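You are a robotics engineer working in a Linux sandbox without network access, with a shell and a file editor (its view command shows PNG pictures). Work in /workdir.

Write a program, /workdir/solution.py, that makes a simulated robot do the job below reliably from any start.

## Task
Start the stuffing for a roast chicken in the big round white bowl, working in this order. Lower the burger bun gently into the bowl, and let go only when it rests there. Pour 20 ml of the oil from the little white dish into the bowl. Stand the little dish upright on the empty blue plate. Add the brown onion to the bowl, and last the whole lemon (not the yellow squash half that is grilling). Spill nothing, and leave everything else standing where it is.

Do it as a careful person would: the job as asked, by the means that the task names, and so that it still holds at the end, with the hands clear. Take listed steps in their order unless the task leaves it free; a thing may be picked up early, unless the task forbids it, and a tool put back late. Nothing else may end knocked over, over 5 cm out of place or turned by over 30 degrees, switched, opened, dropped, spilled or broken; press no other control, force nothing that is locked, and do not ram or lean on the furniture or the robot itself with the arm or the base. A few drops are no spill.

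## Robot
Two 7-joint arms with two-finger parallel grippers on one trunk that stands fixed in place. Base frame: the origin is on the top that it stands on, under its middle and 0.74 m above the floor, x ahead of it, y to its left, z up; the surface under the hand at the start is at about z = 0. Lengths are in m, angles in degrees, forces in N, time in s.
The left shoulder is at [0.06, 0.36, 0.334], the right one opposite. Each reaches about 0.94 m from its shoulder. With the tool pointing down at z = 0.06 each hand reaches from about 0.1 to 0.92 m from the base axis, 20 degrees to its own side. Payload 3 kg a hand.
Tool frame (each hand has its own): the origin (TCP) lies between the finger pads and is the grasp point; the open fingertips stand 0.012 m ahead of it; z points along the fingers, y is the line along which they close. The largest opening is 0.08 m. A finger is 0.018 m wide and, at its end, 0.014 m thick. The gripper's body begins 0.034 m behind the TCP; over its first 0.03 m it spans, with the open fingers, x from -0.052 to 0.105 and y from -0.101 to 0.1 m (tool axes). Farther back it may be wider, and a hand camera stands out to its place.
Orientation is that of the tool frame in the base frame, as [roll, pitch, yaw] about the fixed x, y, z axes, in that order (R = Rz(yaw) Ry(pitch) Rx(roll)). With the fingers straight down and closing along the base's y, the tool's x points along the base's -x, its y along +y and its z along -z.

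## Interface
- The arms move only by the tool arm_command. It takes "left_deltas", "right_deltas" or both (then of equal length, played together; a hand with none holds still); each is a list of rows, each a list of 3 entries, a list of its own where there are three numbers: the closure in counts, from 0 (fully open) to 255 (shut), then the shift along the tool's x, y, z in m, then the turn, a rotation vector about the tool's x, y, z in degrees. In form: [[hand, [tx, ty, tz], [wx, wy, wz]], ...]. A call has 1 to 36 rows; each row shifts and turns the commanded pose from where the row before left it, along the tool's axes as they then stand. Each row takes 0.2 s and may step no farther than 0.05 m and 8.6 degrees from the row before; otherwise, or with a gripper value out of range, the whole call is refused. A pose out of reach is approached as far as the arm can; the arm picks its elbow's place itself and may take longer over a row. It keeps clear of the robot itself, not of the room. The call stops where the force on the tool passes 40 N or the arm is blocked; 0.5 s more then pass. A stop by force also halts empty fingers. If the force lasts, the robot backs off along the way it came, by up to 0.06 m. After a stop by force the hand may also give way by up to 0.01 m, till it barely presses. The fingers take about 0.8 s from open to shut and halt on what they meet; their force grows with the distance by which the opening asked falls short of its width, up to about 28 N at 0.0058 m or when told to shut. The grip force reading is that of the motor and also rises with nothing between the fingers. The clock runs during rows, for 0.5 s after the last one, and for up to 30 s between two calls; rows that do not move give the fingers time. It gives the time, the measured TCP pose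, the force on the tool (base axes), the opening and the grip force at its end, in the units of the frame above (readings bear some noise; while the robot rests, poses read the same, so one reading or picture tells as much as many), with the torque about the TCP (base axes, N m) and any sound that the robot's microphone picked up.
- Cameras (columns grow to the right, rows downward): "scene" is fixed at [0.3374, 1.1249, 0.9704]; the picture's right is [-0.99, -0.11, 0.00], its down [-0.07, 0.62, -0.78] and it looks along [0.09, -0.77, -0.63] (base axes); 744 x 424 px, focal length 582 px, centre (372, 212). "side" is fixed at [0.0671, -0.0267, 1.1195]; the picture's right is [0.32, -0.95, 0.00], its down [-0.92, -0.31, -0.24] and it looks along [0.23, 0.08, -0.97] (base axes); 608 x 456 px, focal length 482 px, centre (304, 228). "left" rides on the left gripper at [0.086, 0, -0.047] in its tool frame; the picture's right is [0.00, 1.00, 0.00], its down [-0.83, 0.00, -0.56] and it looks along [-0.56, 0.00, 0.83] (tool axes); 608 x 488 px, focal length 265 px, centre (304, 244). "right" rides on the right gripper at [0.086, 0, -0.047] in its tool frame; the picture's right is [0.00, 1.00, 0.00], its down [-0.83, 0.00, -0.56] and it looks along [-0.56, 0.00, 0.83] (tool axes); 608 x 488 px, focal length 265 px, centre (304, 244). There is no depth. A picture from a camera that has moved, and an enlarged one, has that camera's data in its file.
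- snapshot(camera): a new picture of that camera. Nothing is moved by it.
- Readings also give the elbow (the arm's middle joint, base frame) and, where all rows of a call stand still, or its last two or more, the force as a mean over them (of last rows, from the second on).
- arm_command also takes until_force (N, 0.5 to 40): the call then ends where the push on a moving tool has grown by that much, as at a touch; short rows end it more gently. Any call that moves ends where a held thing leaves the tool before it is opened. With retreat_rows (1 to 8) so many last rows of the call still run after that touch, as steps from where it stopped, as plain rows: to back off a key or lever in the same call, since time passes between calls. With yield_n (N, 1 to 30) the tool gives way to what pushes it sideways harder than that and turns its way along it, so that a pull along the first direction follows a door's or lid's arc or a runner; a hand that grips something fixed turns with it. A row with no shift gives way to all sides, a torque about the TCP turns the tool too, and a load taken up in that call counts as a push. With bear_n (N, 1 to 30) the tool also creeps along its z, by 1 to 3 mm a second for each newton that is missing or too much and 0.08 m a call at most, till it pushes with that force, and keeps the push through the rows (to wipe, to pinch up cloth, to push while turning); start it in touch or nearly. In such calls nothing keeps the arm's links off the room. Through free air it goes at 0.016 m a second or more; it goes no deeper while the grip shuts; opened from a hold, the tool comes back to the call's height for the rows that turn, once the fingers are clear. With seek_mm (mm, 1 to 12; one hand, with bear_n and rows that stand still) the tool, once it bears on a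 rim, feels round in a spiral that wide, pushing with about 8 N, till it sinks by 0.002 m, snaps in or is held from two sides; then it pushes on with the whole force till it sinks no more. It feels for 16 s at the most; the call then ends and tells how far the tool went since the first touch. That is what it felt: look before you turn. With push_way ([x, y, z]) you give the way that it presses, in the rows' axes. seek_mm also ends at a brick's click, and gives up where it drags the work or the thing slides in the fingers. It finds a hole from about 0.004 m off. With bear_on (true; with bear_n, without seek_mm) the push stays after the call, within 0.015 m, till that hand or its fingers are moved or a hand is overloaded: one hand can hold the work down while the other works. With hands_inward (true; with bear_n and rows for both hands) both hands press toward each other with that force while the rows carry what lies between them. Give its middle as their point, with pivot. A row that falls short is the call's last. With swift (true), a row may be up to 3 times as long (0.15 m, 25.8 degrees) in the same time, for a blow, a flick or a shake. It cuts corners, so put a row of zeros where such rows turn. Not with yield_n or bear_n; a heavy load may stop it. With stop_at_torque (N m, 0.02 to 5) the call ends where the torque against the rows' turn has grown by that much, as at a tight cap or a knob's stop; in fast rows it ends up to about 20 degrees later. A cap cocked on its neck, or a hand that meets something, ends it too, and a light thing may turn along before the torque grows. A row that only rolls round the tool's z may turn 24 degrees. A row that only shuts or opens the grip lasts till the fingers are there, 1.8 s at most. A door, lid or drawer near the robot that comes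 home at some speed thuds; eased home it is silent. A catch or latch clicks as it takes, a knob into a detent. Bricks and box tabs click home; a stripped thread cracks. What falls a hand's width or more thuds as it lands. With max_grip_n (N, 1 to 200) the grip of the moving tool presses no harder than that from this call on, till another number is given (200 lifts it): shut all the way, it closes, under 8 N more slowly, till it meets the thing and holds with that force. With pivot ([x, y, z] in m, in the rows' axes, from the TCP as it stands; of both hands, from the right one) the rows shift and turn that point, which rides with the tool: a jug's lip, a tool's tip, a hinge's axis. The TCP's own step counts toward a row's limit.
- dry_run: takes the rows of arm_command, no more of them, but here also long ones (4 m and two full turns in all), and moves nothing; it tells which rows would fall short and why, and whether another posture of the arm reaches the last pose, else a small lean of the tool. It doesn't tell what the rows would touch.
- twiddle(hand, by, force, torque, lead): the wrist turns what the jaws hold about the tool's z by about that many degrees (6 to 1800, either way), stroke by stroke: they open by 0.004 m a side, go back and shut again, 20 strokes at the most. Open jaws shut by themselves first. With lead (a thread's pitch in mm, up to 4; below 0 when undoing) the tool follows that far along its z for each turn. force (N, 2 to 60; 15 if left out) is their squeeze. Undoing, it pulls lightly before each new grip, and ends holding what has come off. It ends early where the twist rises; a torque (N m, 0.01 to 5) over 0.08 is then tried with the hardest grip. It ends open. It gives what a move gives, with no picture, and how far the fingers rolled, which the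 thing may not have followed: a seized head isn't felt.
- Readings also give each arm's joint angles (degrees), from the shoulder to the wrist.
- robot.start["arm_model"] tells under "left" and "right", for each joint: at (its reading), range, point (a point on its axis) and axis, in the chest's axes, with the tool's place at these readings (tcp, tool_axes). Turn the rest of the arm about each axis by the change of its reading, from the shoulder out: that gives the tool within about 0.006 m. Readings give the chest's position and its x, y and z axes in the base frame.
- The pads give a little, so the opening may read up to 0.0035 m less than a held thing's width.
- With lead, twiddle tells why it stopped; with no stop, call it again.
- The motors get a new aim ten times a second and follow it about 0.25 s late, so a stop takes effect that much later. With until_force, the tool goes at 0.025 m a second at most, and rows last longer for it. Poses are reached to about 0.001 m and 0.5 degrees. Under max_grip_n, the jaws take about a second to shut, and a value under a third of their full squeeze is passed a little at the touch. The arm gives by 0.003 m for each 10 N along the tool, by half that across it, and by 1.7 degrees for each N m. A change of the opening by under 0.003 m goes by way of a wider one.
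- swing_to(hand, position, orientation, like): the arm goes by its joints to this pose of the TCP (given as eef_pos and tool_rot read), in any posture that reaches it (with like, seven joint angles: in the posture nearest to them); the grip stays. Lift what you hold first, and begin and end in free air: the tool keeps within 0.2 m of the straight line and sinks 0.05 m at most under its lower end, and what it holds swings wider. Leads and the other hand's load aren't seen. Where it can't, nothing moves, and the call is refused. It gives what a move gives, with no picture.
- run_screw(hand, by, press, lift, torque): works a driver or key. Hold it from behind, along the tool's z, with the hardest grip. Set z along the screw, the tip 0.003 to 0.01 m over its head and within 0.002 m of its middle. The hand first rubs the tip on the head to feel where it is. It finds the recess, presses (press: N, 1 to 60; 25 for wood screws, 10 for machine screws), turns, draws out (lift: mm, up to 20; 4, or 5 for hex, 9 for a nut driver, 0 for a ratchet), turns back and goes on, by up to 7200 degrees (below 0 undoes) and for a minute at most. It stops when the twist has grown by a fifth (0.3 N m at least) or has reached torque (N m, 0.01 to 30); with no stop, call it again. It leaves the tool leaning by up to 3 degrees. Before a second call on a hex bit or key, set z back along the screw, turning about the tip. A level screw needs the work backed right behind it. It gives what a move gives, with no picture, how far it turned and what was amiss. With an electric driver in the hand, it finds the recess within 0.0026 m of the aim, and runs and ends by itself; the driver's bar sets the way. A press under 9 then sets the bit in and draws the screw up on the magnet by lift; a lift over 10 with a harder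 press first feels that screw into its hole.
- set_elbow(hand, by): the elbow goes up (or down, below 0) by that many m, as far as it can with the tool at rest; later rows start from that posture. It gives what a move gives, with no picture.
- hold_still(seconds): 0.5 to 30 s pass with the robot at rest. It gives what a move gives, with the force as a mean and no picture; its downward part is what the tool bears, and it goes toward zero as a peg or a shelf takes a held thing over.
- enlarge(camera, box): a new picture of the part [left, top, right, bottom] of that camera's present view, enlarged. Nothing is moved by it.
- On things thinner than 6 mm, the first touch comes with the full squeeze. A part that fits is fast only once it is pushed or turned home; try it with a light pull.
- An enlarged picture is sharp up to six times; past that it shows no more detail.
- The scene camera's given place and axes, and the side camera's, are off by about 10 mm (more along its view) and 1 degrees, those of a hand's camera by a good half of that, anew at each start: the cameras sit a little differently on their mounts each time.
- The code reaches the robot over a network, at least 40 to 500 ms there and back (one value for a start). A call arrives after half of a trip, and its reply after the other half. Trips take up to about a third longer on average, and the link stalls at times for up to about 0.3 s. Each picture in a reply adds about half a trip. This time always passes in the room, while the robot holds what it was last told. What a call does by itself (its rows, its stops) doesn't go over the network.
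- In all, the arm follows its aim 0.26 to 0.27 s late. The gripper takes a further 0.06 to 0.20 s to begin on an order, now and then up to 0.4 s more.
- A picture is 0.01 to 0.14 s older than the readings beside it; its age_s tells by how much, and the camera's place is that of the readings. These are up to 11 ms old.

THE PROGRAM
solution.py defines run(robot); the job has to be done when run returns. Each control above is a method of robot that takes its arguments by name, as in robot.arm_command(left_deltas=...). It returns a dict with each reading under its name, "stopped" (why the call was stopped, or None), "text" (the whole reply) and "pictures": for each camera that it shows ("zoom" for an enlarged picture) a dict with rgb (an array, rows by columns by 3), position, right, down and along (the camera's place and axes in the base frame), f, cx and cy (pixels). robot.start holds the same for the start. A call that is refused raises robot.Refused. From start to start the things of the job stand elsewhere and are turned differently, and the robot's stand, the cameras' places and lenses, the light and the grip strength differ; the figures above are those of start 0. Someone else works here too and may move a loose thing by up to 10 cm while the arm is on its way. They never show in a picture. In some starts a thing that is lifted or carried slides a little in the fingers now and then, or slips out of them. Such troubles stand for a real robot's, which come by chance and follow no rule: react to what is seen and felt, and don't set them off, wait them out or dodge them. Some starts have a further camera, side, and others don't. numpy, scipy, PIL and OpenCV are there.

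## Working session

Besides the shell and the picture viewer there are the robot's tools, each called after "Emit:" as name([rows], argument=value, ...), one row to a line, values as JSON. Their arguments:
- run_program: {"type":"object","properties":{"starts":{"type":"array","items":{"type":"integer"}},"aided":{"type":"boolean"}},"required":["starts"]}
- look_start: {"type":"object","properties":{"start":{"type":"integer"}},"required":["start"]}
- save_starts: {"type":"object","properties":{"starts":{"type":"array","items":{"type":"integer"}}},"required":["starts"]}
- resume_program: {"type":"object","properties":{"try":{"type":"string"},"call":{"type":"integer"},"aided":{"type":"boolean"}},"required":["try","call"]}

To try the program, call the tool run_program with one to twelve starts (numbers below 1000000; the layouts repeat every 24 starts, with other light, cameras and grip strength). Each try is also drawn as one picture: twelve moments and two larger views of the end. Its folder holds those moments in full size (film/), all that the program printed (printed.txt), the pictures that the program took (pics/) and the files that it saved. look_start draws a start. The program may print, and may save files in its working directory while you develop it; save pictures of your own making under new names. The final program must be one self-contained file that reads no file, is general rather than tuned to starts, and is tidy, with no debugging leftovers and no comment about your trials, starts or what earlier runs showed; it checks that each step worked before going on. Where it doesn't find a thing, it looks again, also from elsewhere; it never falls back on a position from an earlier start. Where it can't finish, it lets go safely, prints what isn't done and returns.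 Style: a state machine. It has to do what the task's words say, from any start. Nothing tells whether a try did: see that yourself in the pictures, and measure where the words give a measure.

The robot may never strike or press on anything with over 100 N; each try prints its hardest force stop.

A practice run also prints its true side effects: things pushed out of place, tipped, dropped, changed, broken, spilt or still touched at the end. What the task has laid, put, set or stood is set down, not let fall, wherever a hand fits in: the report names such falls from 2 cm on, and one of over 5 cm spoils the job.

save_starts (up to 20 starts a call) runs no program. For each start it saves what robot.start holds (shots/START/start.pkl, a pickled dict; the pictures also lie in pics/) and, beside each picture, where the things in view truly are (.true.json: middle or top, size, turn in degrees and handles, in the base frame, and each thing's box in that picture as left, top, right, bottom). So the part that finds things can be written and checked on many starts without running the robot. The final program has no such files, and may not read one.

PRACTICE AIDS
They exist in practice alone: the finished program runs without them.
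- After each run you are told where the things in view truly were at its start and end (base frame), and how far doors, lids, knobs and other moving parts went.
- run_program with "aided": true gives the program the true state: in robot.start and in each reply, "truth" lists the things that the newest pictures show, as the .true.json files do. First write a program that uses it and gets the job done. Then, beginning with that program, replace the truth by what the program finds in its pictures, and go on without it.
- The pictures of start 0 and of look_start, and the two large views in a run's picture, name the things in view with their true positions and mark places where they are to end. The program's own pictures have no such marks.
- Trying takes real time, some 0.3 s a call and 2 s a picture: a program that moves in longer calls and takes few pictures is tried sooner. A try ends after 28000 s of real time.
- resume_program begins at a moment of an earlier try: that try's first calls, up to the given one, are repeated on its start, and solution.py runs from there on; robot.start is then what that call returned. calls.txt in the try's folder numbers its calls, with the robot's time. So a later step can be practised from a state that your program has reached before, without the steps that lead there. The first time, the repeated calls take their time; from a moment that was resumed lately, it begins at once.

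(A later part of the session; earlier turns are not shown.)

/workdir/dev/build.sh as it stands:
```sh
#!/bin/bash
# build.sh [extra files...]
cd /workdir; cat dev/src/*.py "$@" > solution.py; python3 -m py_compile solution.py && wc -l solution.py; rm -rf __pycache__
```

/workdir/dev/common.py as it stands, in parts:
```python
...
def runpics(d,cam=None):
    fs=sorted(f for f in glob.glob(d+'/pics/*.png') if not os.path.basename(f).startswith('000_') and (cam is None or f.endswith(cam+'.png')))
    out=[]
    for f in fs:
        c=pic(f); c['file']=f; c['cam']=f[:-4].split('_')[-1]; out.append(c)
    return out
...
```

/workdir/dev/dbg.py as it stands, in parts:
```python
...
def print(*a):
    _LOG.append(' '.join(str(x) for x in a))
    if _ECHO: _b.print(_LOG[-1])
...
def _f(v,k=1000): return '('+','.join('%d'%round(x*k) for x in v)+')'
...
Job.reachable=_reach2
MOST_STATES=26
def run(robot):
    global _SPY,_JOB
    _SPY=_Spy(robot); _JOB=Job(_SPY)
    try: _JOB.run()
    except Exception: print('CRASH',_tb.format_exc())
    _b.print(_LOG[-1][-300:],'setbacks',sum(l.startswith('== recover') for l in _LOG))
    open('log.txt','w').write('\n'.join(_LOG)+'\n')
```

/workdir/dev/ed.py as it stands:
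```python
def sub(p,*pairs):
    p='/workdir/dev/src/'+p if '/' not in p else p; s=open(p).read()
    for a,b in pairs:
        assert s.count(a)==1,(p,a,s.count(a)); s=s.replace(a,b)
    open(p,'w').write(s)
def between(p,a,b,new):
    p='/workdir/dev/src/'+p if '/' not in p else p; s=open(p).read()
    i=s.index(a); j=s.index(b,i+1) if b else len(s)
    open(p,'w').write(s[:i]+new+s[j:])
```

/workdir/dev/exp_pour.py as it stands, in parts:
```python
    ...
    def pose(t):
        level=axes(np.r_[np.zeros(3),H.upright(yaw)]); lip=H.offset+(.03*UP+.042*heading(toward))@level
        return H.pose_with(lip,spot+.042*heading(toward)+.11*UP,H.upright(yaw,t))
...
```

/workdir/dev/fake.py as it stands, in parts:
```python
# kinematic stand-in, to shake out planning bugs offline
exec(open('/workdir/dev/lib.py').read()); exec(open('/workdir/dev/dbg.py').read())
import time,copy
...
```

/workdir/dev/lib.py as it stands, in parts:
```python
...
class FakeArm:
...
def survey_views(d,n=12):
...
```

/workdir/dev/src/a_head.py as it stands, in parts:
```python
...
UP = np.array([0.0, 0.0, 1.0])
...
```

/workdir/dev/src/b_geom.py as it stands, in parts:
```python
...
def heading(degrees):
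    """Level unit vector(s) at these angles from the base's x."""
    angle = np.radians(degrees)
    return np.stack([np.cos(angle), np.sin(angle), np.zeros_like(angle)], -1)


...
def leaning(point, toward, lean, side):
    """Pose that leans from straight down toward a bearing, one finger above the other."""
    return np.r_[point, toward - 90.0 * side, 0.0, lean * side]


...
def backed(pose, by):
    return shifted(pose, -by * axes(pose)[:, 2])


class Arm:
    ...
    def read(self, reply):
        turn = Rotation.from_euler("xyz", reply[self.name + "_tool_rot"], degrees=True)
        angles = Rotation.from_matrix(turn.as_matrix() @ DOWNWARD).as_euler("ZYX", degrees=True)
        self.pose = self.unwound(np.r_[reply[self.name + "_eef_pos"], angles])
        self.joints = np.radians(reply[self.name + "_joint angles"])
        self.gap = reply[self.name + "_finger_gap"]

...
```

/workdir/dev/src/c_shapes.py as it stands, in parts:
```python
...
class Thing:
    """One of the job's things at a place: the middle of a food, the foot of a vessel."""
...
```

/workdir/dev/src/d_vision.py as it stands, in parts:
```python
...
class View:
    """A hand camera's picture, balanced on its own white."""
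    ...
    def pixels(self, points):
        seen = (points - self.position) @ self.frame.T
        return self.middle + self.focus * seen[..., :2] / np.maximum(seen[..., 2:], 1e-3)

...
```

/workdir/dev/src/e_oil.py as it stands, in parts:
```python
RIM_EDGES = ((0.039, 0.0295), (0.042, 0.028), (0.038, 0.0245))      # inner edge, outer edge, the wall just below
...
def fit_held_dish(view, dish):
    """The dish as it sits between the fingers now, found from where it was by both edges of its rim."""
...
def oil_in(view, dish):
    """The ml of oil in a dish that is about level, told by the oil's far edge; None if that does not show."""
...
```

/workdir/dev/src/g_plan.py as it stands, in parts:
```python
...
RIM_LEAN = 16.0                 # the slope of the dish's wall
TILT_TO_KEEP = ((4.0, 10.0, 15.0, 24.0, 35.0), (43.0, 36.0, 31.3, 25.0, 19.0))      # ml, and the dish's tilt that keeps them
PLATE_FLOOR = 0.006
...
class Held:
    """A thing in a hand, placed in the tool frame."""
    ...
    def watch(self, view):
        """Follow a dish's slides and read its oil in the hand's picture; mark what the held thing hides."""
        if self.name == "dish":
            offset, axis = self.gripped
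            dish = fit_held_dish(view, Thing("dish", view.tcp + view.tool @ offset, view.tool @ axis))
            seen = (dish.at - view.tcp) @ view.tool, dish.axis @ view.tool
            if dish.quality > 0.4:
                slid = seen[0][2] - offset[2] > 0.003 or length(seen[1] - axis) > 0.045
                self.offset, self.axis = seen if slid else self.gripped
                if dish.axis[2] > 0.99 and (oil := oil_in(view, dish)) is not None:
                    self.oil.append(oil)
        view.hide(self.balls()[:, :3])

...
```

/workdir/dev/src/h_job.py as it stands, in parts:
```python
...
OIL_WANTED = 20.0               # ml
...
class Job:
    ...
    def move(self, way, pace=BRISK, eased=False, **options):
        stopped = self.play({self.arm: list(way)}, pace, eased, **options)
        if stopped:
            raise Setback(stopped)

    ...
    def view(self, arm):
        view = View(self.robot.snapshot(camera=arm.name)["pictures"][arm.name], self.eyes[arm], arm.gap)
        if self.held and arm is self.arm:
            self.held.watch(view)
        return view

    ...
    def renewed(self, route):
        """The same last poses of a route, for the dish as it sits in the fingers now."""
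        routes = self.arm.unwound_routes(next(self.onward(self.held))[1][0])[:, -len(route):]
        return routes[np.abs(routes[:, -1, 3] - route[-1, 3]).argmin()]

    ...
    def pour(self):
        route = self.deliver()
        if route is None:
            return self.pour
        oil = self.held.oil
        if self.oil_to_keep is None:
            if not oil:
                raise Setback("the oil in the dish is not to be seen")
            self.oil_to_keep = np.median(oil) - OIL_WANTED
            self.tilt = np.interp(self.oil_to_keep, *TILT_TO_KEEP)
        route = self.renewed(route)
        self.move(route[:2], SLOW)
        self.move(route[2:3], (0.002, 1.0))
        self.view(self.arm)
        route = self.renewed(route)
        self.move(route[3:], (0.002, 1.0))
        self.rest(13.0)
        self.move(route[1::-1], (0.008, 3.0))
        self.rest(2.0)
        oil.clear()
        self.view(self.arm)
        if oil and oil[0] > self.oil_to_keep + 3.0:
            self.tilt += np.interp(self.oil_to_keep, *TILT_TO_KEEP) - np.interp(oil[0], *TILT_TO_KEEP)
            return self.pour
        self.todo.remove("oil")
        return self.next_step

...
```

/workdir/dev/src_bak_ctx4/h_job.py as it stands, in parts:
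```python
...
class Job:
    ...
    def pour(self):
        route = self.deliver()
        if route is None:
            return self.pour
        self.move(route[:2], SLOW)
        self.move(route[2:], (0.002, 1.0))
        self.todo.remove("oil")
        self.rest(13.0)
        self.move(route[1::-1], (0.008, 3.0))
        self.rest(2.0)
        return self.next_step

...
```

View /tmp/a.png

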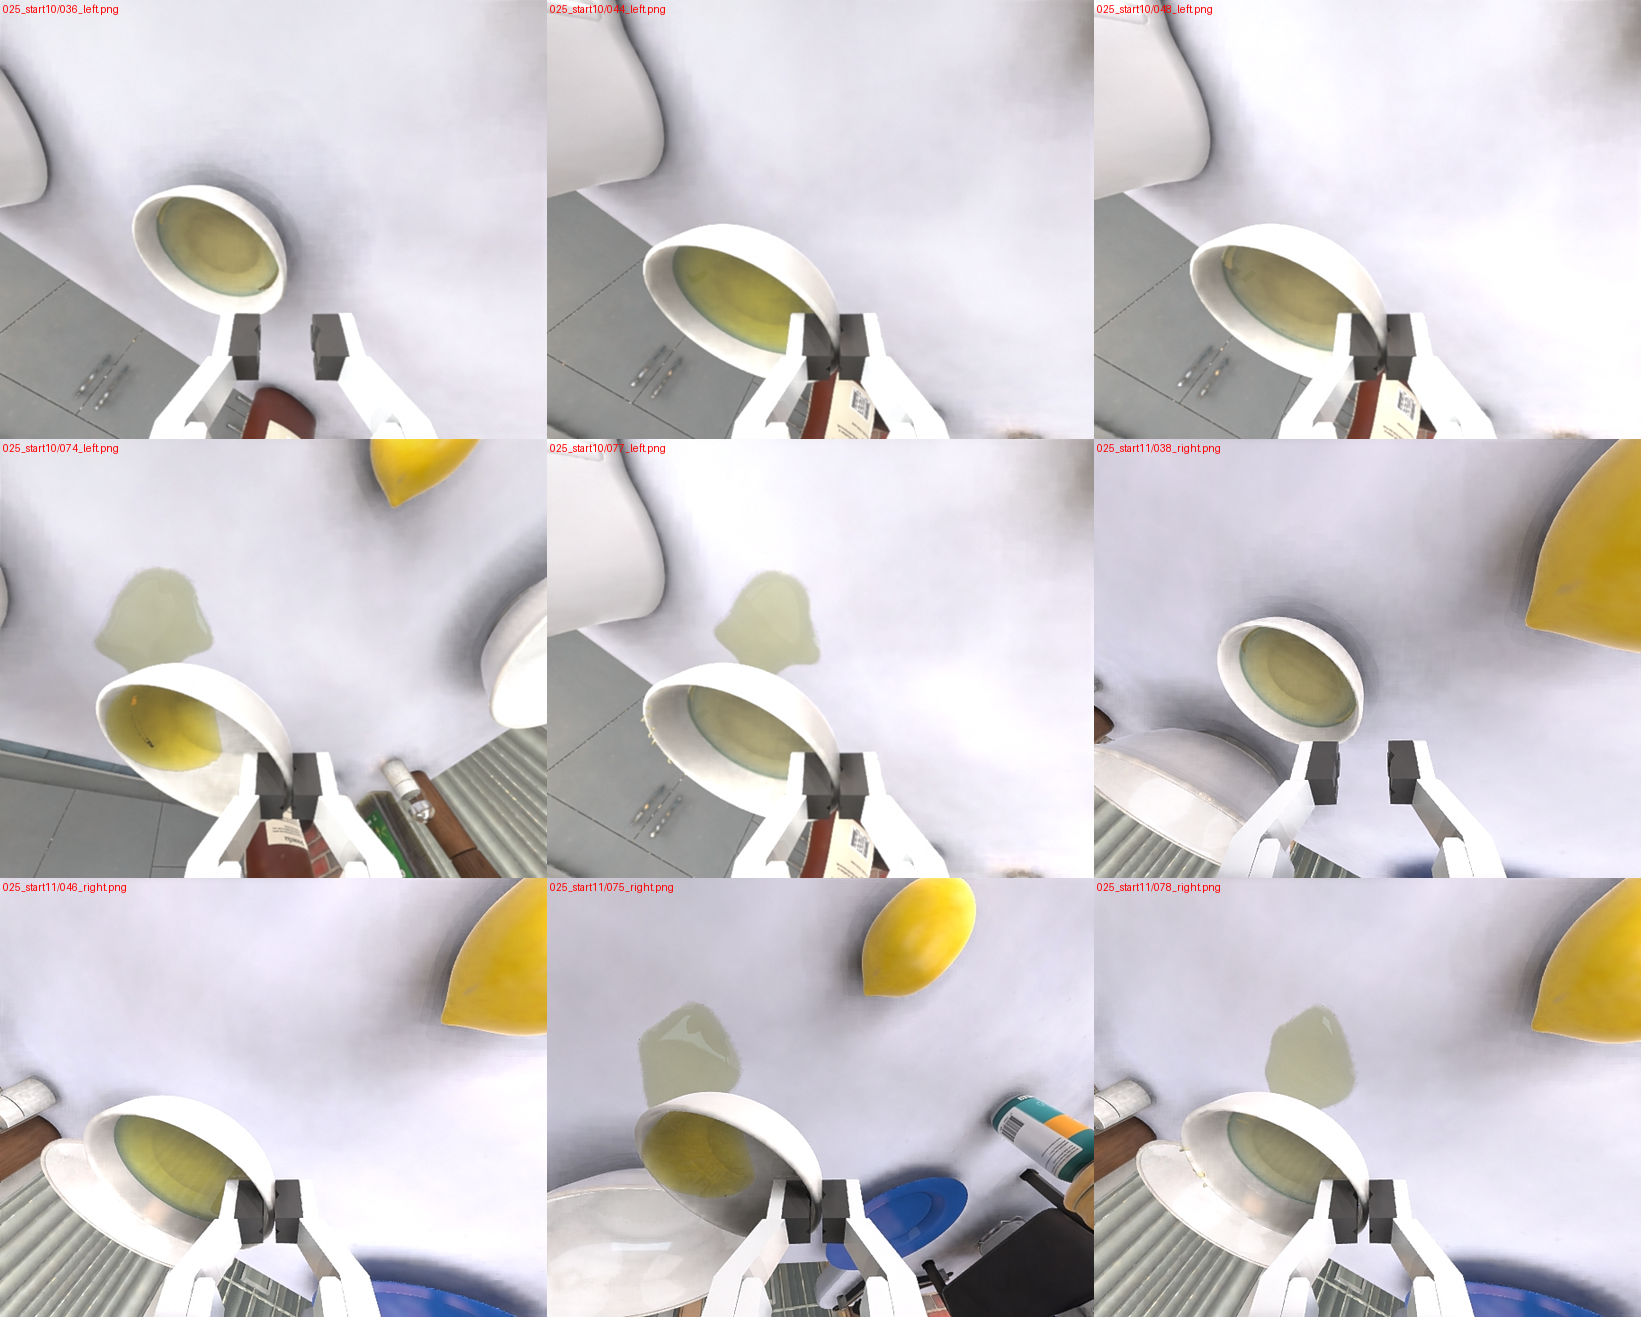

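```bash
cd /workdir && cat dev/common.py | head -60; cat dev/t_oil.py; cat > dev/t_oil3.py <<'E'
exec(open('/workdir/dev/lib.py').read())
def cases(d,hand,side,gap):
    V,E,things,S=survey_views(d); P=[p for p in runpics(d)[12:] if p['cam']==hand]
    return E,P
if __name__=='__main__':
  ims=[]
  for d,hand,side,gap in (('runs/025_start10','left',1,.0031),('runs/025_start11','right',1,.0047),('runs/025_start15','left',-1,.0033)):
    E,P=cases(d,hand,side,gap)
    for p in P[3:]:
        v=View(p,E[hand],gap); pose=FakeArm(p).pose; s=np.sign(pose[5]) if abs(pose[5])>10 and False else None
        for sd in (-1,1):
            g=backed(leaning(np.zeros(3)+.017*UP-.0376*heading(0.),0.,16,sd),.012); H=Held(Thing('dish',np.zeros(3)),g)
            if np.sign(H.offset[1])==-side: break
        o,a=H.gripped; th=fit_held_dish(v,Thing('dish',v.tcp+v.tool@o,v.tool@a))
        print(p['file'],th.quality.round(2),((th.at+.015*th.axis-v.tcp)@v.tool*1e3).round(1),np.degrees(np.arccos(th.axis[2])).round(1),oil_in(v,th) if th.axis[2]>.99 else '')
        im=cv2.resize(p['rgb'],None,fx=3,fy=3,interpolation=cv2.INTER_CUBIC)
        sp=Rotation.align_vectors([th.axis],[UP])[0].apply(heading(np.arange(0.,360,6)))
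        for (r,z),c in zip(RIM_EDGES,((255,0,0),(0,0,255),(0,160,0))):
            for q in v.pixels(th.at+z*th.axis+r*sp): cv2.circle(im,tuple(((q+.5)*3).astype(int)),2,c,-1)
        x0=270 if side>0 else 800
        ims.append(im[660:1320,x0:x0+760])
  sel=[ims[i] for i in (1,6,7,8,14,15)]
  cv2.imwrite('/tmp/a.png',np.vstack([np.hstack(sel[:3]),np.hstack(sel[3:])])[:,:,::-1])
E
python3 dev/t_oil3.py
```

```text
import pickle, json, glob, os, numpy as np
def load(n):
    s=pickle.load(open(f'/workdir/shots/{n}/start.pkl','rb'))
    T={}
    for f in glob.glob(f'/workdir/shots/{n}/pics/*.true.json'):
        for t in json.load(open(f))['things']:
            T.setdefault(t['name'],t)
    return s,T
import cv2
def pic(path):
    c=json.load(open(path[:-4]+'.json')); c={k:(np.array(v) if isinstance(v,list) else v) for k,v in c.items()}
    c['rgb']=cv2.imread(path)[:,:,::-1].copy(); return c
def rays(c,uv):
    uv=np.atleast_2d(uv).astype(float)
    d=c['along']+np.outer((uv[:,0]-c['cx'])/c['f'],c['right'])+np.outer((uv[:,1]-c['cy'])/c['f'],c['down'])
    return d/np.linalg.norm(d,axis=1)[:,None]
def proj(c,P):
    d=np.atleast_2d(P)-c['position']; z=d@c['along']
    return np.stack([c['cx']+c['f']*(d@c['right'])/z,c['cy']+c['f']*(d@c['down'])/z],1)
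def rectify(c,o,u,v,ur,vr,s=4000):
    U,V=np.meshgrid(np.arange(ur[0],ur[1],1/s),np.arange(vr[1],vr[0],-1/s))
    P=np.array(o)+U[...,None]*np.array(u)+V[...,None]*np.array(v)
    q=proj(c,P.reshape(-1,3)).reshape(U.shape+(2,)).astype(np.float32)
    im=cv2.remap(c['rgb'],q[...,0]-.5,q[...,1]-.5,cv2.INTER_CUBIC)
    for a in np.arange(np.ceil(ur[0]*100),ur[1]*100):
        x=int((a/100-ur[0])*s); cv2.line(im,(x,0),(x,im.shape[0]),(255,0,0) if a%5==0 else (120,120,255),1); cv2.putText(im,'%d'%a,(x+2,10),0,0.35,(255,0,0))
    for a in np.arange(np.ceil(vr[0]*100),vr[1]*100):
        y=int((vr[1]-a/100)*s); cv2.line(im,(0,y),(im.shape[1],y),(255,0,0) if a%5==0 else (120,120,255),1); cv2.putText(im,'%d'%a,(2,y-2),0,0.35,(255,0,0))
    return im
def save(n,im): cv2.imwrite(n,np.ascontiguousarray(im[:,:,::-1]))
def runpics(d,cam=None):
    fs=sorted(f for f in glob.glob(d+'/pics/*.png') if not os.path.basename(f).startswith('000_') and (cam is None or f.endswith(cam+'.png')))
    out=[]
    for f in fs:
        c=pic(f); c['file']=f; c['cam']=f[:-4].split('_')[-1]; out.append(c)
    return out
def tile(ims,cols,scale=1):
    ims=[cv2.resize(np.ascontiguousarray(i if i.ndim==3 else np.dstack([i]*3)).astype(np.uint8),None,fx=scale,fy=scale,interpolation=cv2.INTER_AREA if scale<1 else cv2.INTER_CUBIC) for i in ims]
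    h=max(i.shape[0] for i in ims); w=max(i.shape[1] for i in ims)
    out=np.zeros(((len(ims)+cols-1)//cols*h,cols*w,3),np.uint8)
    for k,i in enumerate(ims): out[k//cols*h:k//cols*h+i.shape[0],k%cols*w:k%cols*w+i.shape[1]]=i
    return out
exec(open('/workdir/dev/lib.py').read())
import time
C=pickle.load(open('/tmp/dishcases.pkl','rb')); ims=[]
def case(c):
    p,ed,gap,pose,tr,poured,pt,f=c
    e=Eye.__new__(Eye); e.__dict__=ed; v=View(p,e,gap); side=np.sign(tr[0][1])
    g=np.r_[0,0,0,0,0,side*16.]; off=np.array([0,side*.0345,.027]); ax=UP@axes(g); off=off-.015*ax
    return v,Thing('dish',pose[:3]+axes(pose)@off,axes(pose)@ax),pose
if __name__=='__main__':
  for d,cs in C.items():
    o=[]
    for i,c in enumerate(cs):
        v,d0,pose=case(c); t=time.time(); th=fit_held_dish(v,d0); tr=c[4]
        ih=(th.at+.015*th.axis-pose[:3])@axes(pose)*1e3; tilt=np.degrees(np.arccos(th.axis[2])); lv,q=oil_level(v,th)
        droop=np.degrees(np.arcsin(th.axis@axes(pose)[:,1]/np.hypot(*(th.axis@axes(pose))[1:])*np.sign(tr[0][1])))
        o.append('e(%+.0f,%+.0f,%+.0f) z%d t%.1f/%d q%.2f L%.1f'%(*((ih-tr[0])*[1,np.sign(tr[0][1]),1]),tr[0][2],tilt,tr[1],th.quality,lv*1e3))
        if d[-7:] in('start12','_start0','start15') and i in(1,3):
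            im=cv2.resize(c[0]['rgb'],None,fx=2,fy=2,interpolation=cv2.INTER_CUBIC); sp=Rotation.align_vectors([th.axis],[UP])[0].apply(heading(np.arange(0,360,8.)))
            for (r,z),col in zip(RIM_EDGES[:2]+((np.interp(lv,*DISH_INSIDE.T[::-1]),lv),),((255,0,0),(0,0,255),(0,255,0))):
                for q in v.pixels(th.at+z*th.axis+r*sp): cv2.circle(im,tuple(int(round(x*2+.5)) for x in q),1,col,-1)
            ims.append(im[410:870,580:1140] if tr[0][1]>0 else im[410:870,76:636])
    print(d[5:],'pour',cs[-1][6],' | '.join(o))
  print(time.time()-t); save_('/tmp/a.png',tile_(ims,3,.8))
runs/025_start10/pics/044_left.png 0.56 [  0.3 -36.1  25.8] 1.2 39.40000000000017
runs/025_start10/pics/048_left.png 0.48 [  0.2 -36.2  26.3] 1.5 37.80000000000017
runs/025_start10/pics/054_left.png 0.28 [  1.2 -35.3  24.8] 20.6 
runs/025_start10/pics/058_left.png 0.5 [  0.1 -36.2  26.3] 1.2 33.92857142857157
runs/025_start10/pics/064_left.png 0.25 [  0.6 -35.8  26.2] 23.5 
runs/025_start10/pics/067_left.png 0.57 [ -1.5 -36.3  27. ] 0.5 28.214285714285843
runs/025_start10/pics/074_left.png 0.34 [  0.4 -36.2  26.1] 27.7 
runs/025_start10/pics/077_left.png 0.55 [  0.5 -36.1  26.6] 2.6 22.857142857142968
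runs/025_start11/pics/046_right.png 0.47 [ -0.4 -35.1  23.7] 3.0 37.80000000000017
runs/025_start11/pics/049_right.png 0.48 [  0.3 -34.9  23.5] 2.1 37.80000000000017
runs/025_start11/pics/055_right.png 0.36 [ -2.5 -35.1  27.3] 22.1 
runs/025_start11/pics/059_right.png 0.48 [  1.1 -34.4  26. ] 1.5 27.142857142857263
runs/025_start11/pics/065_right.png 0.37 [ -4.  -36.4  29. ] 25.1 
runs/025_start11/pics/069_right.png 0.5 [  0.9 -34.5  26. ] 1.5 20.714285714285815
runs/025_start11/pics/075_right.png 0.31 [  0.5 -36.1  26.4] 31.3 
runs/025_start11/pics/078_right.png 0.46 [  1.1 -34.5  25.6] 2.1 16.78571428571438
runs/025_start15/pics/044_left.png 0.42 [-1.6 35.3 25.8] 1.3 39.00000000000017
runs/025_start15/pics/048_left.png 0.42 [-1.6 35.3 25.8] 1.2 35.80000000000016
```

View /tmp/a.png

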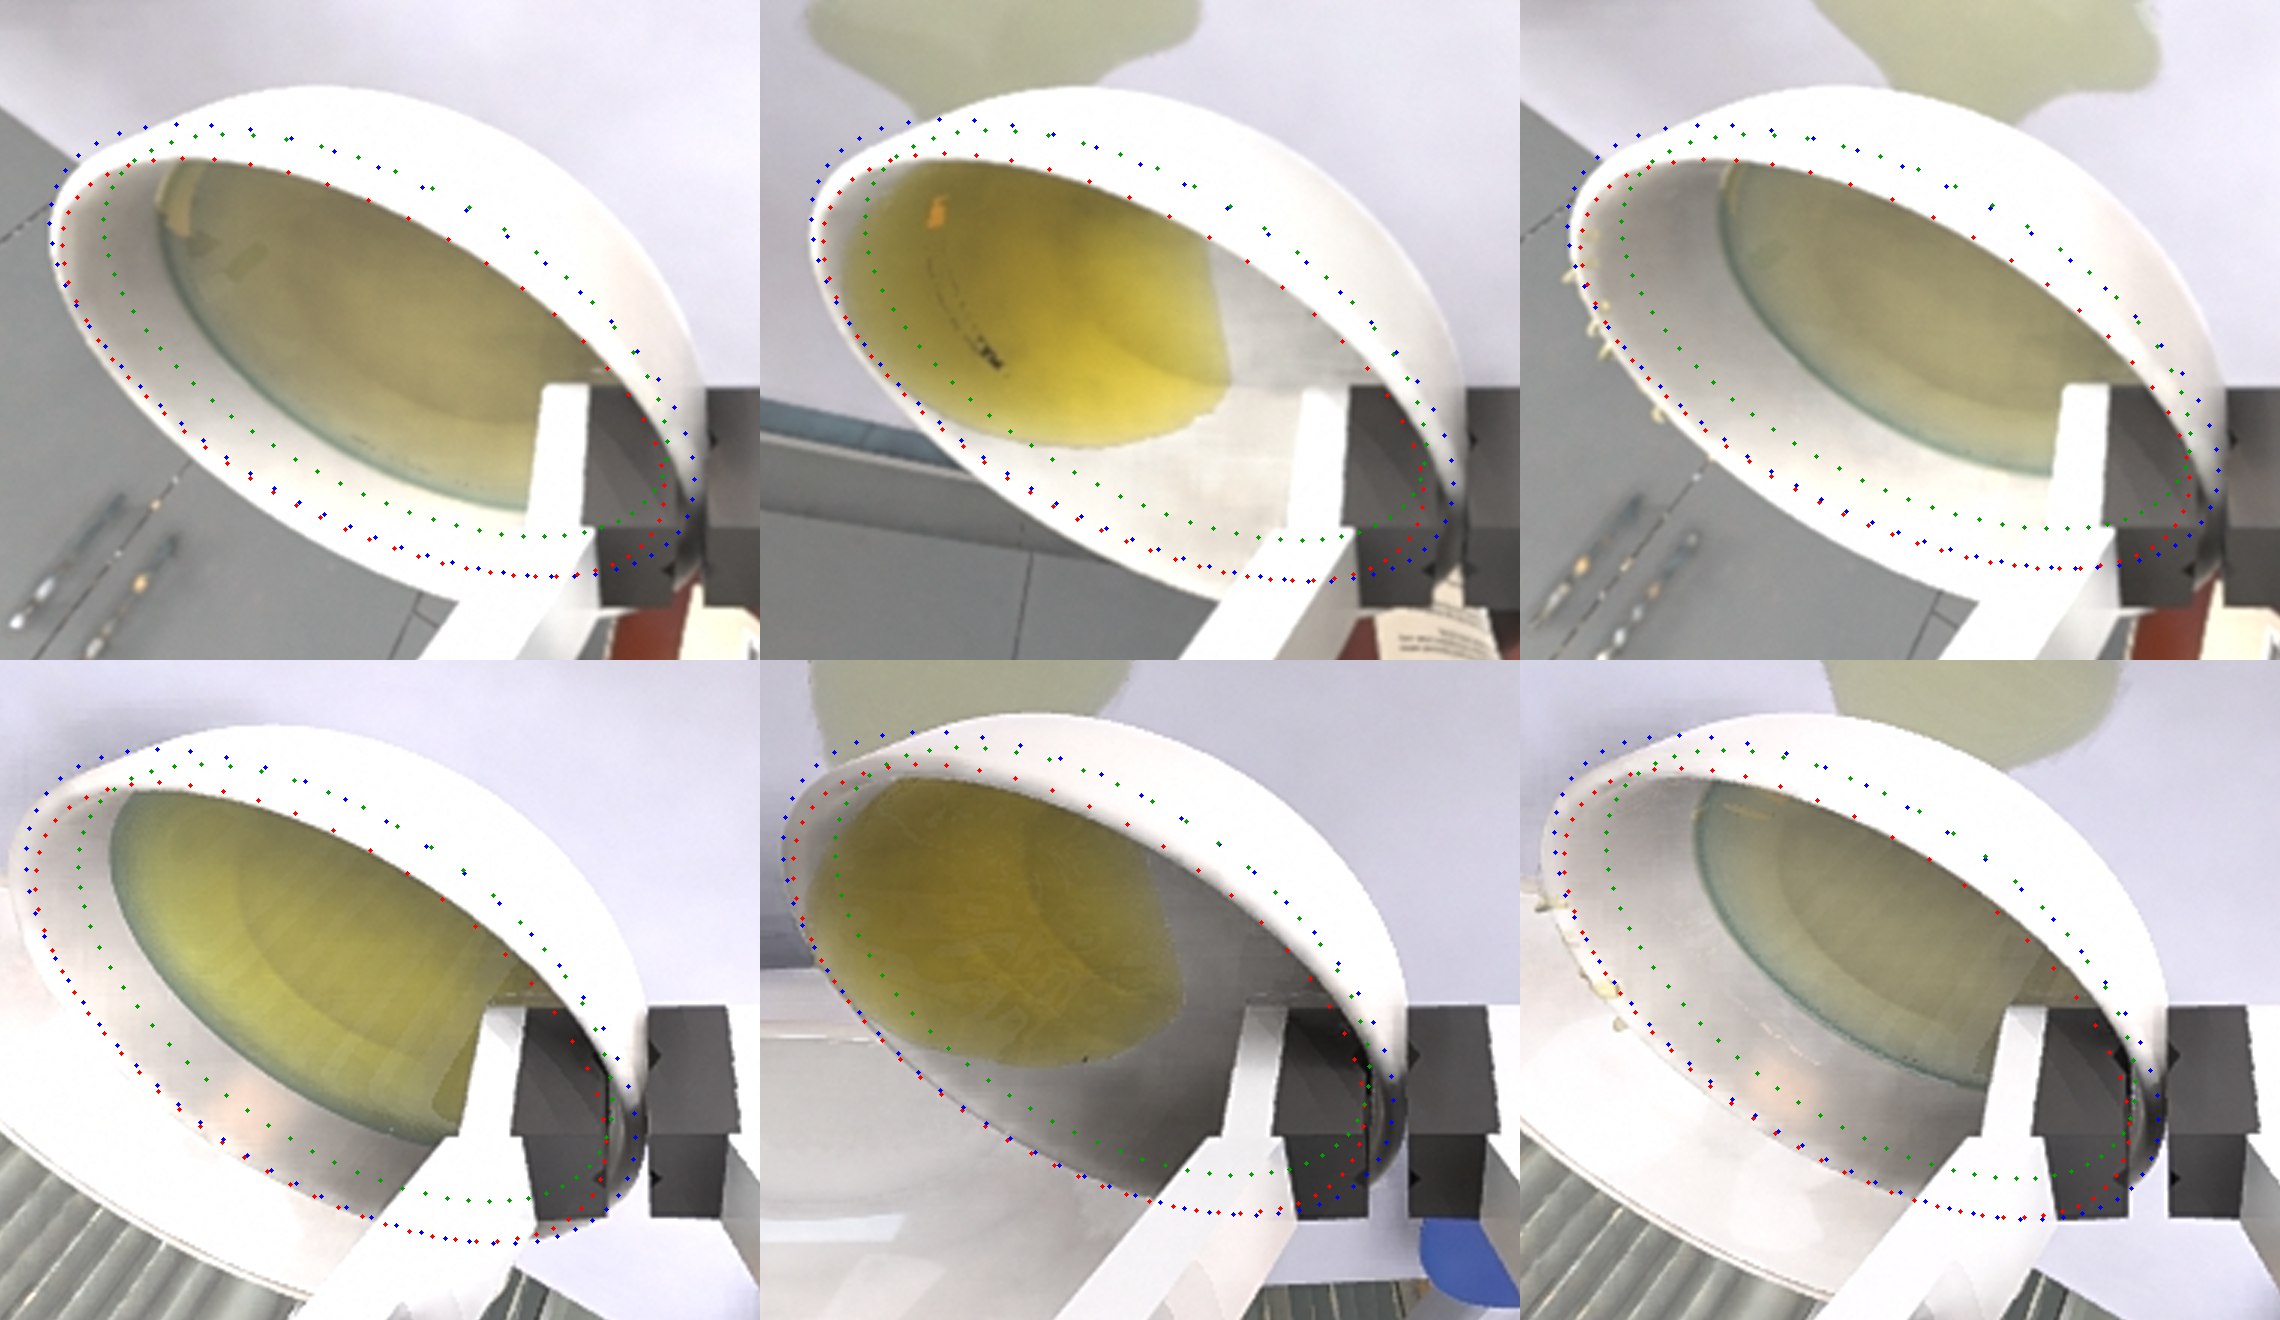

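```bash
cd /workdir
python3 - <<'E'
exec(open('/workdir/dev/ed.py').read())
sub('/workdir/dev/src/g_plan.py',("(43.0, 36.0, 31.3, 25.0, 19.0))","(43.5, 36.7, 32.2, 25.5, 19.0))"),("dish.quality > 0.4","dish.quality > 0.35"),("> 0.045\n","> 0.07\n"))
sub('/workdir/dev/src/h_job.py',("""        self.move(route[2:3], (0.002, 1.0))
        self.view(self.arm)
        route = self.renewed(route)
        self.move(route[3:], (0.002, 1.0))
""","""        self.move(route[2:], (0.002, 1.0))
"""),("np.median(oil) - OIL_WANTED","35.0 - OIL_WANTED"),("self.oil_to_keep + 3.0","self.oil_to_keep + 6.0"))
sub('/workdir/dev/dbg.py',("MOST_STATES=26\n","""MOST_STATES=40
_watch=Held.watch
def _watch2(self,view):
    n=len(self.oil); _watch(self,view)
    if self.name=='dish':
        t=_SPY.raw.get('dish'); tr=(np.array(t['centre'])-view.tcp)@view.tool if t else np.zeros(3)
        print(f'   watch #{_SPY.n} true{_f(tr)} tilt {t and t.get("tilt")} held{_f(self.offset+.015*self.axis)} tilt {np.degrees(np.arccos((view.tool@self.axis)[2])):.1f} oil {np.round(self.oil[n:],1)}')
        _CASES.append(dict(n=_SPY.n,eye=dict(view.eye.__dict__),gap=view.gap,tcp=view.tcp,gripped=self.gripped,true=tr,tilt=t and t.get('tilt',0),poured=_JOB.oil_to_keep is not None,hand=_JOB.arm.name))
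_CASES=[]
Held.watch=_watch2
"""),("    open('log.txt','w')","    import pickle; pickle.dump(_CASES,open('cases.pkl','wb'))\n    open('log.txt','w')"))
E
dev/build.sh dev/dbg.py
```

```text
1393 solution.py
```

Emit:
run_program(starts=[6,9,14,16,17,18], aided=true)

```text
start 6: the program ran to its end; ended at 360 s after 161 calls; force stops 0; side effects: none; picture: runs/026_start6/film.png
truly, at the start (base frame, m): burger bun middle [0.32, 0.078, 0.138]; white vegetable bowl middle [0.615, -0.233, 0.033], turned -101.0 degrees; white oil dish middle [0.413, -0.255, 0.015], turned 41.0 degrees; blue meat plate middle [0.58, 0.06, 0.013], turned -90.0 degrees; onion middle [0.209, 0.236, 0.039], turned 87.0 degrees; lemon middle [0.275, -0.124, 0.029]; lid middle [0.65, -0.58, 0.282], turned -70.0 degrees; pepper mill middle [0.67, -0.5, 0.09], turned -90.0 degrees; barbecue sauce bottle flip lid middle [0.38, -0.59, 0.2], turned to -0.0 degrees (shut 0.0, open 150.0); olive oil bottle middle [0.65, -0.58, 0.144], turned -70.0 degrees; thick chicken breast middle [0.558, 0.435, 0.216]; salt shaker middle [0.58, -0.49, 0.044], turned -90.0 degrees; short tongs middle [0.818, 0.154, 0.019], turned 175.0 degrees; dial middle [0.5, -0.58, 0.048], turned to 0.0 degrees (shut 0.0, open 355.0); barbecue sauce bottle middle [0.38, -0.59, 0.098], turned -10.0 degrees; drink can middle [0.32, 0.08, 0.058], turned -90.0 degrees
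truly, at the end (base frame, m): burger bun middle [0.594, -0.254, 0.034]; white vegetable bowl middle [0.616, -0.233, 0.033], turned -101.0 degrees; white oil dish middle [0.577, 0.059, 0.021], turned -18.0 degrees; blue meat plate middle [0.58, 0.06, 0.013], turned -90.0 degrees; onion middle [0.642, -0.185, 0.055], turned 7.0 degrees; lemon middle [0.569, -0.191, 0.068]; chicken strip middle [0.549, 0.558, 0.206]; lid middle [0.65, -0.58, 0.282], turned -70.0 degrees; thick chicken breast middle [0.558, 0.435, 0.216]; barbecue sauce bottle flip lid middle [0.38, -0.59, 0.2], turned to -0.0 degrees (shut 0.0, open 150.0); cast iron grate middle [0.565, 0.532, 0.193], turned -85.0 degrees; flat chicken breast middle [0.566, 0.641, 0.21]; courgette piece middle [0.483, 0.711, 0.21], turned -96.0 degrees; yellow squash half middle [0.487, 0.33, 0.209], turned -90.0 degrees; courgette piece middle [0.539, 0.719, 0.212], turned -82.0 degrees; courgette piece middle [0.608, 0.739, 0.21], turned -88.0 degrees
truly, parts that move: barbecue sauce bottle flip lid turns from 0 (shut) to 150 (open) degrees: -0 at the start, -0 to -0 on the way, -0 at the end; dial turns from 0 (shut) to 355 (open) degrees: 0 at the start, 0 to 0 on the way, 0 at the end
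The job is done. setbacks 0

start 9: the program ran to its end; ended at 371 s after 170 calls; force stops 0; side effects: none; picture: runs/026_start9/film.png
truly, at the start (base frame, m): burger bun middle [0.37, 0.228, 0.138]; white vegetable bowl middle [0.667, -0.127, 0.033], turned 77.0 degrees; white oil dish middle [0.453, -0.092, 0.015], turned 133.0 degrees; blue meat plate middle [0.63, 0.21, 0.013], turned -90.0 degrees; onion middle [0.316, 0.357, 0.039], turned -98.0 degrees; lemon middle [0.258, 0.105, 0.029]; yellow squash half middle [0.537, 0.48, 0.209], turned -90.0 degrees; lid middle [0.7, -0.43, 0.282], turned -70.0 degrees; thick chicken breast middle [0.608, 0.585, 0.216]; pepper mill middle [0.72, -0.35, 0.09], turned -90.0 degrees; salt shaker middle [0.63, -0.34, 0.044], turned -90.0 degrees; barbecue sauce bottle flip lid middle [0.43, -0.44, 0.2], turned to -0.0 degrees (shut 0.0, open 150.0); olive oil bottle middle [0.7, -0.43, 0.144], turned -70.0 degrees; drink can middle [0.37, 0.23, 0.058], turned -90.0 degrees; dial middle [0.55, -0.43, 0.048], turned to 0.0 degrees (shut 0.0, open 355.0); cast iron grate middle [0.615, 0.682, 0.193], turned -85.0 degrees
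truly, at the end (base frame, m): burger bun middle [0.644, -0.143, 0.034]; white vegetable bowl middle [0.67, -0.128, 0.033], turned 78.0 degrees; white oil dish middle [0.63, 0.211, 0.021], turned -147.0 degrees; blue meat plate middle [0.63, 0.21, 0.013], turned -90.0 degrees; onion middle [0.696, -0.087, 0.052], turned -140.0 degrees; lemon middle [0.723, -0.146, 0.051]; yellow squash half middle [0.537, 0.48, 0.209], turned -90.0 degrees; thick chicken breast middle [0.608, 0.585, 0.216]; barbecue sauce bottle flip lid middle [0.43, -0.44, 0.2], turned to -0.0 degrees (shut 0.0, open 150.0); chicken strip middle [0.598, 0.708, 0.206]; cast iron grate middle [0.615, 0.682, 0.193], turned -85.0 degrees; lid middle [0.7, -0.43, 0.282], turned -70.0 degrees; flat chicken breast middle [0.616, 0.791, 0.21]; gas grill middle [0.615, 0.682, 0.103], turned -85.0 degrees; courgette piece middle [0.533, 0.861, 0.21], turned -96.0 degrees
truly, parts that move: barbecue sauce bottle flip lid turns from 0 (shut) to 150 (open) degrees: -0 at the start, -0 to -0 on the way, -0 at the end; dial turns from 0 (shut) to 355 (open) degrees: 0 at the start, 0 to 0 on the way, 0 at the end
The job is done. setbacks 0

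start 14: the program ran to its end; ended at 326 s after 168 calls; force stops 0; side effects: none; picture: runs/026_start14/film.png
truly, at the start (base frame, m): burger bun middle [0.37, 0.128, 0.138]; white vegetable bowl middle [0.654, -0.231, 0.033], turned -106.0 degrees; white oil dish middle [0.456, -0.256, 0.015], turned 168.0 degrees; blue meat plate middle [0.63, 0.11, 0.013], turned -90.0 degrees; onion middle [0.277, 0.339, 0.039], turned -60.0 degrees; lemon middle [0.419, -0.068, 0.029]; lid middle [0.7, -0.53, 0.282], turned -70.0 degrees; barbecue sauce bottle flip lid middle [0.43, -0.54, 0.2], turned to -0.0 degrees (shut 0.0, open 150.0); yellow squash half middle [0.537, 0.38, 0.209], turned -90.0 degrees; olive oil bottle middle [0.7, -0.53, 0.144], turned -70.0 degrees; pepper mill middle [0.72, -0.45, 0.09], turned -90.0 degrees; salt shaker middle [0.63, -0.44, 0.044], turned -90.0 degrees; barbecue sauce bottle middle [0.43, -0.54, 0.098], turned -10.0 degrees; dial middle [0.55, -0.53, 0.048], turned to 0.0 degrees (shut 0.0, open 355.0); thick chicken breast middle [0.608, 0.485, 0.216]; drink can middle [0.37, 0.13, 0.058], turned -90.0 degrees
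truly, at the end (base frame, m): burger bun middle [0.628, -0.214, 0.034]; white vegetable bowl middle [0.654, -0.231, 0.033], turned -106.0 degrees; white oil dish middle [0.626, 0.111, 0.021], turned -150.0 degrees; blue meat plate middle [0.63, 0.11, 0.013], turned -90.0 degrees; onion middle [0.698, -0.259, 0.052], turned 140.0 degrees; lemon middle [0.628, -0.286, 0.064]; thick chicken breast middle [0.608, 0.485, 0.216]; barbecue sauce bottle flip lid middle [0.43, -0.54, 0.2], turned to -0.0 degrees (shut 0.0, open 150.0); chicken strip middle [0.598, 0.608, 0.206]; yellow squash half middle [0.537, 0.38, 0.209], turned -90.0 degrees; cast iron grate middle [0.615, 0.582, 0.193], turned -85.0 degrees; lid middle [0.7, -0.53, 0.282], turned -70.0 degrees; flat chicken breast middle [0.616, 0.691, 0.21]; courgette piece middle [0.533, 0.761, 0.21], turned -96.0 degrees; courgette piece middle [0.589, 0.769, 0.212], turned -82.0 degrees; gas grill middle [0.615, 0.582, 0.103], turned -85.0 degrees
truly, parts that move: barbecue sauce bottle flip lid turns from 0 (shut) to 150 (open) degrees: -0 at the start, -0 to -0 on the way, -0 at the end; dial turns from 0 (shut) to 355 (open) degrees: 0 at the start, 0 to 0 on the way, 0 at the end
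The job is done. setbacks 0

start 16: the program ran to its end; ended at 311 s after 165 calls; force stops 0; side effects: lemon was let fall 2 cm into its place; picture: runs/026_start16/film.png
truly, at the start (base frame, m): burger bun middle [0.32, 0.178, 0.138]; white vegetable bowl middle [0.583, -0.121, 0.033], turned -174.0 degrees; white oil dish middle [0.366, -0.08, 0.015], turned 149.0 degrees; blue meat plate middle [0.58, 0.16, 0.013], turned -90.0 degrees; onion middle [0.196, 0.228, 0.039], turned 159.0 degrees; lemon middle [0.394, -0.21, 0.029]; yellow squash half middle [0.487, 0.43, 0.209], turned -90.0 degrees; thick chicken breast middle [0.558, 0.535, 0.216]; pepper mill middle [0.67, -0.4, 0.09], turned -90.0 degrees; salt shaker middle [0.58, -0.39, 0.044], turned -90.0 degrees; olive oil bottle middle [0.65, -0.48, 0.144], turned -70.0 degrees; barbecue sauce bottle flip lid middle [0.38, -0.49, 0.2], turned to -0.0 degrees (shut 0.0, open 150.0); dial middle [0.5, -0.48, 0.048], turned to 0.0 degrees (shut 0.0, open 355.0); short tongs middle [0.818, 0.254, 0.019], turned 175.0 degrees; barbecue sauce bottle middle [0.38, -0.49, 0.098], turned -10.0 degrees; drink can middle [0.32, 0.18, 0.058], turned -90.0 degrees
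truly, at the end (base frame, m): burger bun middle [0.607, -0.139, 0.036]; white vegetable bowl middle [0.58, -0.12, 0.033], turned -173.0 degrees; white oil dish middle [0.584, 0.155, 0.021], turned -15.0 degrees; blue meat plate middle [0.58, 0.16, 0.013], turned -90.0 degrees; onion middle [0.557, -0.079, 0.052], turned -101.0 degrees; lemon middle [0.526, -0.133, 0.045]; thick chicken breast middle [0.558, 0.535, 0.216]; yellow squash half middle [0.487, 0.43, 0.209], turned -90.0 degrees; chicken strip middle [0.549, 0.658, 0.206]; lid middle [0.65, -0.48, 0.282], turned -70.0 degrees; cast iron grate middle [0.565, 0.632, 0.193], turned -85.0 degrees; barbecue sauce bottle flip lid middle [0.38, -0.49, 0.2], turned to -0.0 degrees (shut 0.0, open 150.0); flat chicken breast middle [0.566, 0.741, 0.21]; gas grill middle [0.565, 0.632, 0.103], turned -85.0 degrees; courgette piece middle [0.483, 0.811, 0.21], turned -96.0 degrees; courgette piece middle [0.539, 0.819, 0.212], turned -82.0 degrees
truly, parts that move: barbecue sauce bottle flip lid turns from 0 (shut) to 150 (open) degrees: -0 at the start, -0 to -0 on the way, -0 at the end; dial turns from 0 (shut) to 355 (open) degrees: 0 at the start, 0 to 0 on the way, 0 at the end
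The job is done. setbacks 0

start 17: the program ran to its end; ended at 465 s after 239 calls; force stops 0; side effects: oil dish tipped; spilled 33 ml or g; oil dish was dropped, not set down; something was spilt; picture: runs/026_start17/film.png
truly, at the start (base frame, m): burger bun middle [0.37, 0.028, 0.138]; white vegetable bowl middle [0.606, -0.328, 0.033], turned -82.0 degrees; white oil dish middle [0.34, -0.501, 0.015], turned 114.0 degrees; blue meat plate middle [0.63, 0.01, 0.013], turned -90.0 degrees; onion middle [0.227, 0.299, 0.039], turned -115.0 degrees; lemon middle [0.365, -0.278, 0.029]; yellow squash half middle [0.537, 0.28, 0.209], turned -90.0 degrees; barbecue sauce bottle flip lid middle [0.43, -0.64, 0.2], turned to -0.0 degrees (shut 0.0, open 150.0); barbecue sauce bottle middle [0.43, -0.64, 0.098], turned -10.0 degrees; drink can middle [0.37, 0.03, 0.058], turned -90.0 degrees; thick chicken breast middle [0.608, 0.385, 0.216]; lid middle [0.7, -0.63, 0.282], turned -70.0 degrees; dial middle [0.55, -0.63, 0.048], turned to 0.0 degrees (shut 0.0, open 355.0); salt shaker middle [0.63, -0.54, 0.044], turned -90.0 degrees; kitchen timer middle [0.55, -0.63, 0.017], turned -90.0 degrees; olive oil bottle middle [0.7, -0.63, 0.144], turned -70.0 degrees
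truly, at the end (base frame, m): 
truly, parts that move: barbecue sauce bottle flip lid turns from 0 (shut) to 150 (open) degrees: -0 at the start, -0 to -0 on the way, -0 at the end; dial turns from 0 (shut) to 355 (open) degrees: 0 at the start, 0 to 0 on the way, 0 at the end
Not done: the oil is not poured; the dish is not on the plate; the onion is not in the bowl; the lemon is not in the bowl setbacks 6

start 18: the program ran to its end; ended at 627 s after 287 calls; force stops 0; side effects: spilled 19 ml or g; something was spilt; picture: runs/026_start18/film.png
truly, at the start (base frame, m): burger bun middle [0.37, 0.128, 0.138]; white vegetable bowl middle [0.54, -0.161, 0.033], turned -93.0 degrees; white oil dish middle [0.345, -0.405, 0.015], turned -153.0 degrees; blue meat plate middle [0.63, 0.11, 0.013], turned -90.0 degrees; onion middle [0.25, 0.392, 0.039], turned 132.0 degrees; lemon middle [0.295, -0.25, 0.029]; yellow squash half middle [0.537, 0.38, 0.209], turned -90.0 degrees; thick chicken breast middle [0.608, 0.485, 0.216]; barbecue sauce bottle flip lid middle [0.43, -0.54, 0.2], turned to -0.0 degrees (shut 0.0, open 150.0); lid middle [0.7, -0.53, 0.282], turned -70.0 degrees; drink can middle [0.37, 0.13, 0.058], turned -90.0 degrees; salt shaker middle [0.63, -0.44, 0.044], turned -90.0 degrees; pepper mill middle [0.72, -0.45, 0.09], turned -90.0 degrees; barbecue sauce bottle middle [0.43, -0.54, 0.098], turned -10.0 degrees; olive oil bottle middle [0.7, -0.53, 0.144], turned -70.0 degrees; dial middle [0.55, -0.53, 0.048], turned to 0.0 degrees (shut 0.0, open 355.0)
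truly, at the end (base frame, m): burger bun middle [0.514, -0.178, 0.034]; white vegetable bowl middle [0.54, -0.161, 0.033], turned -93.0 degrees; white oil dish middle [0.631, 0.111, 0.021], turned 27.0 degrees; blue meat plate middle [0.63, 0.11, 0.013], turned -90.0 degrees; onion middle [0.589, -0.141, 0.055], turned -12.0 degrees; lemon middle [0.526, -0.102, 0.053]; thick chicken breast middle [0.608, 0.485, 0.216]; barbecue sauce bottle flip lid middle [0.43, -0.54, 0.2], turned to -0.0 degrees (shut 0.0, open 150.0); chicken strip middle [0.598, 0.608, 0.206]; yellow squash half middle [0.537, 0.38, 0.209], turned -90.0 degrees; cast iron grate middle [0.615, 0.582, 0.193], turned -85.0 degrees; lid middle [0.7, -0.53, 0.282], turned -70.0 degrees; flat chicken breast middle [0.616, 0.691, 0.21]; courgette piece middle [0.533, 0.761, 0.21], turned -96.0 degrees; courgette piece middle [0.589, 0.769, 0.212], turned -82.0 degrees; gas grill middle [0.615, 0.582, 0.103], turned -85.0 degrees
truly, parts that move: barbecue sauce bottle flip lid turns from 0 (shut) to 150 (open) degrees: -0 at the start, -0 to -0 on the way, -0 at the end; dial turns from 0 (shut) to 355 (open) degrees: 0 at the start, 0 to 0 on the way, 0 at the end
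The job is done. setbacks 2
```

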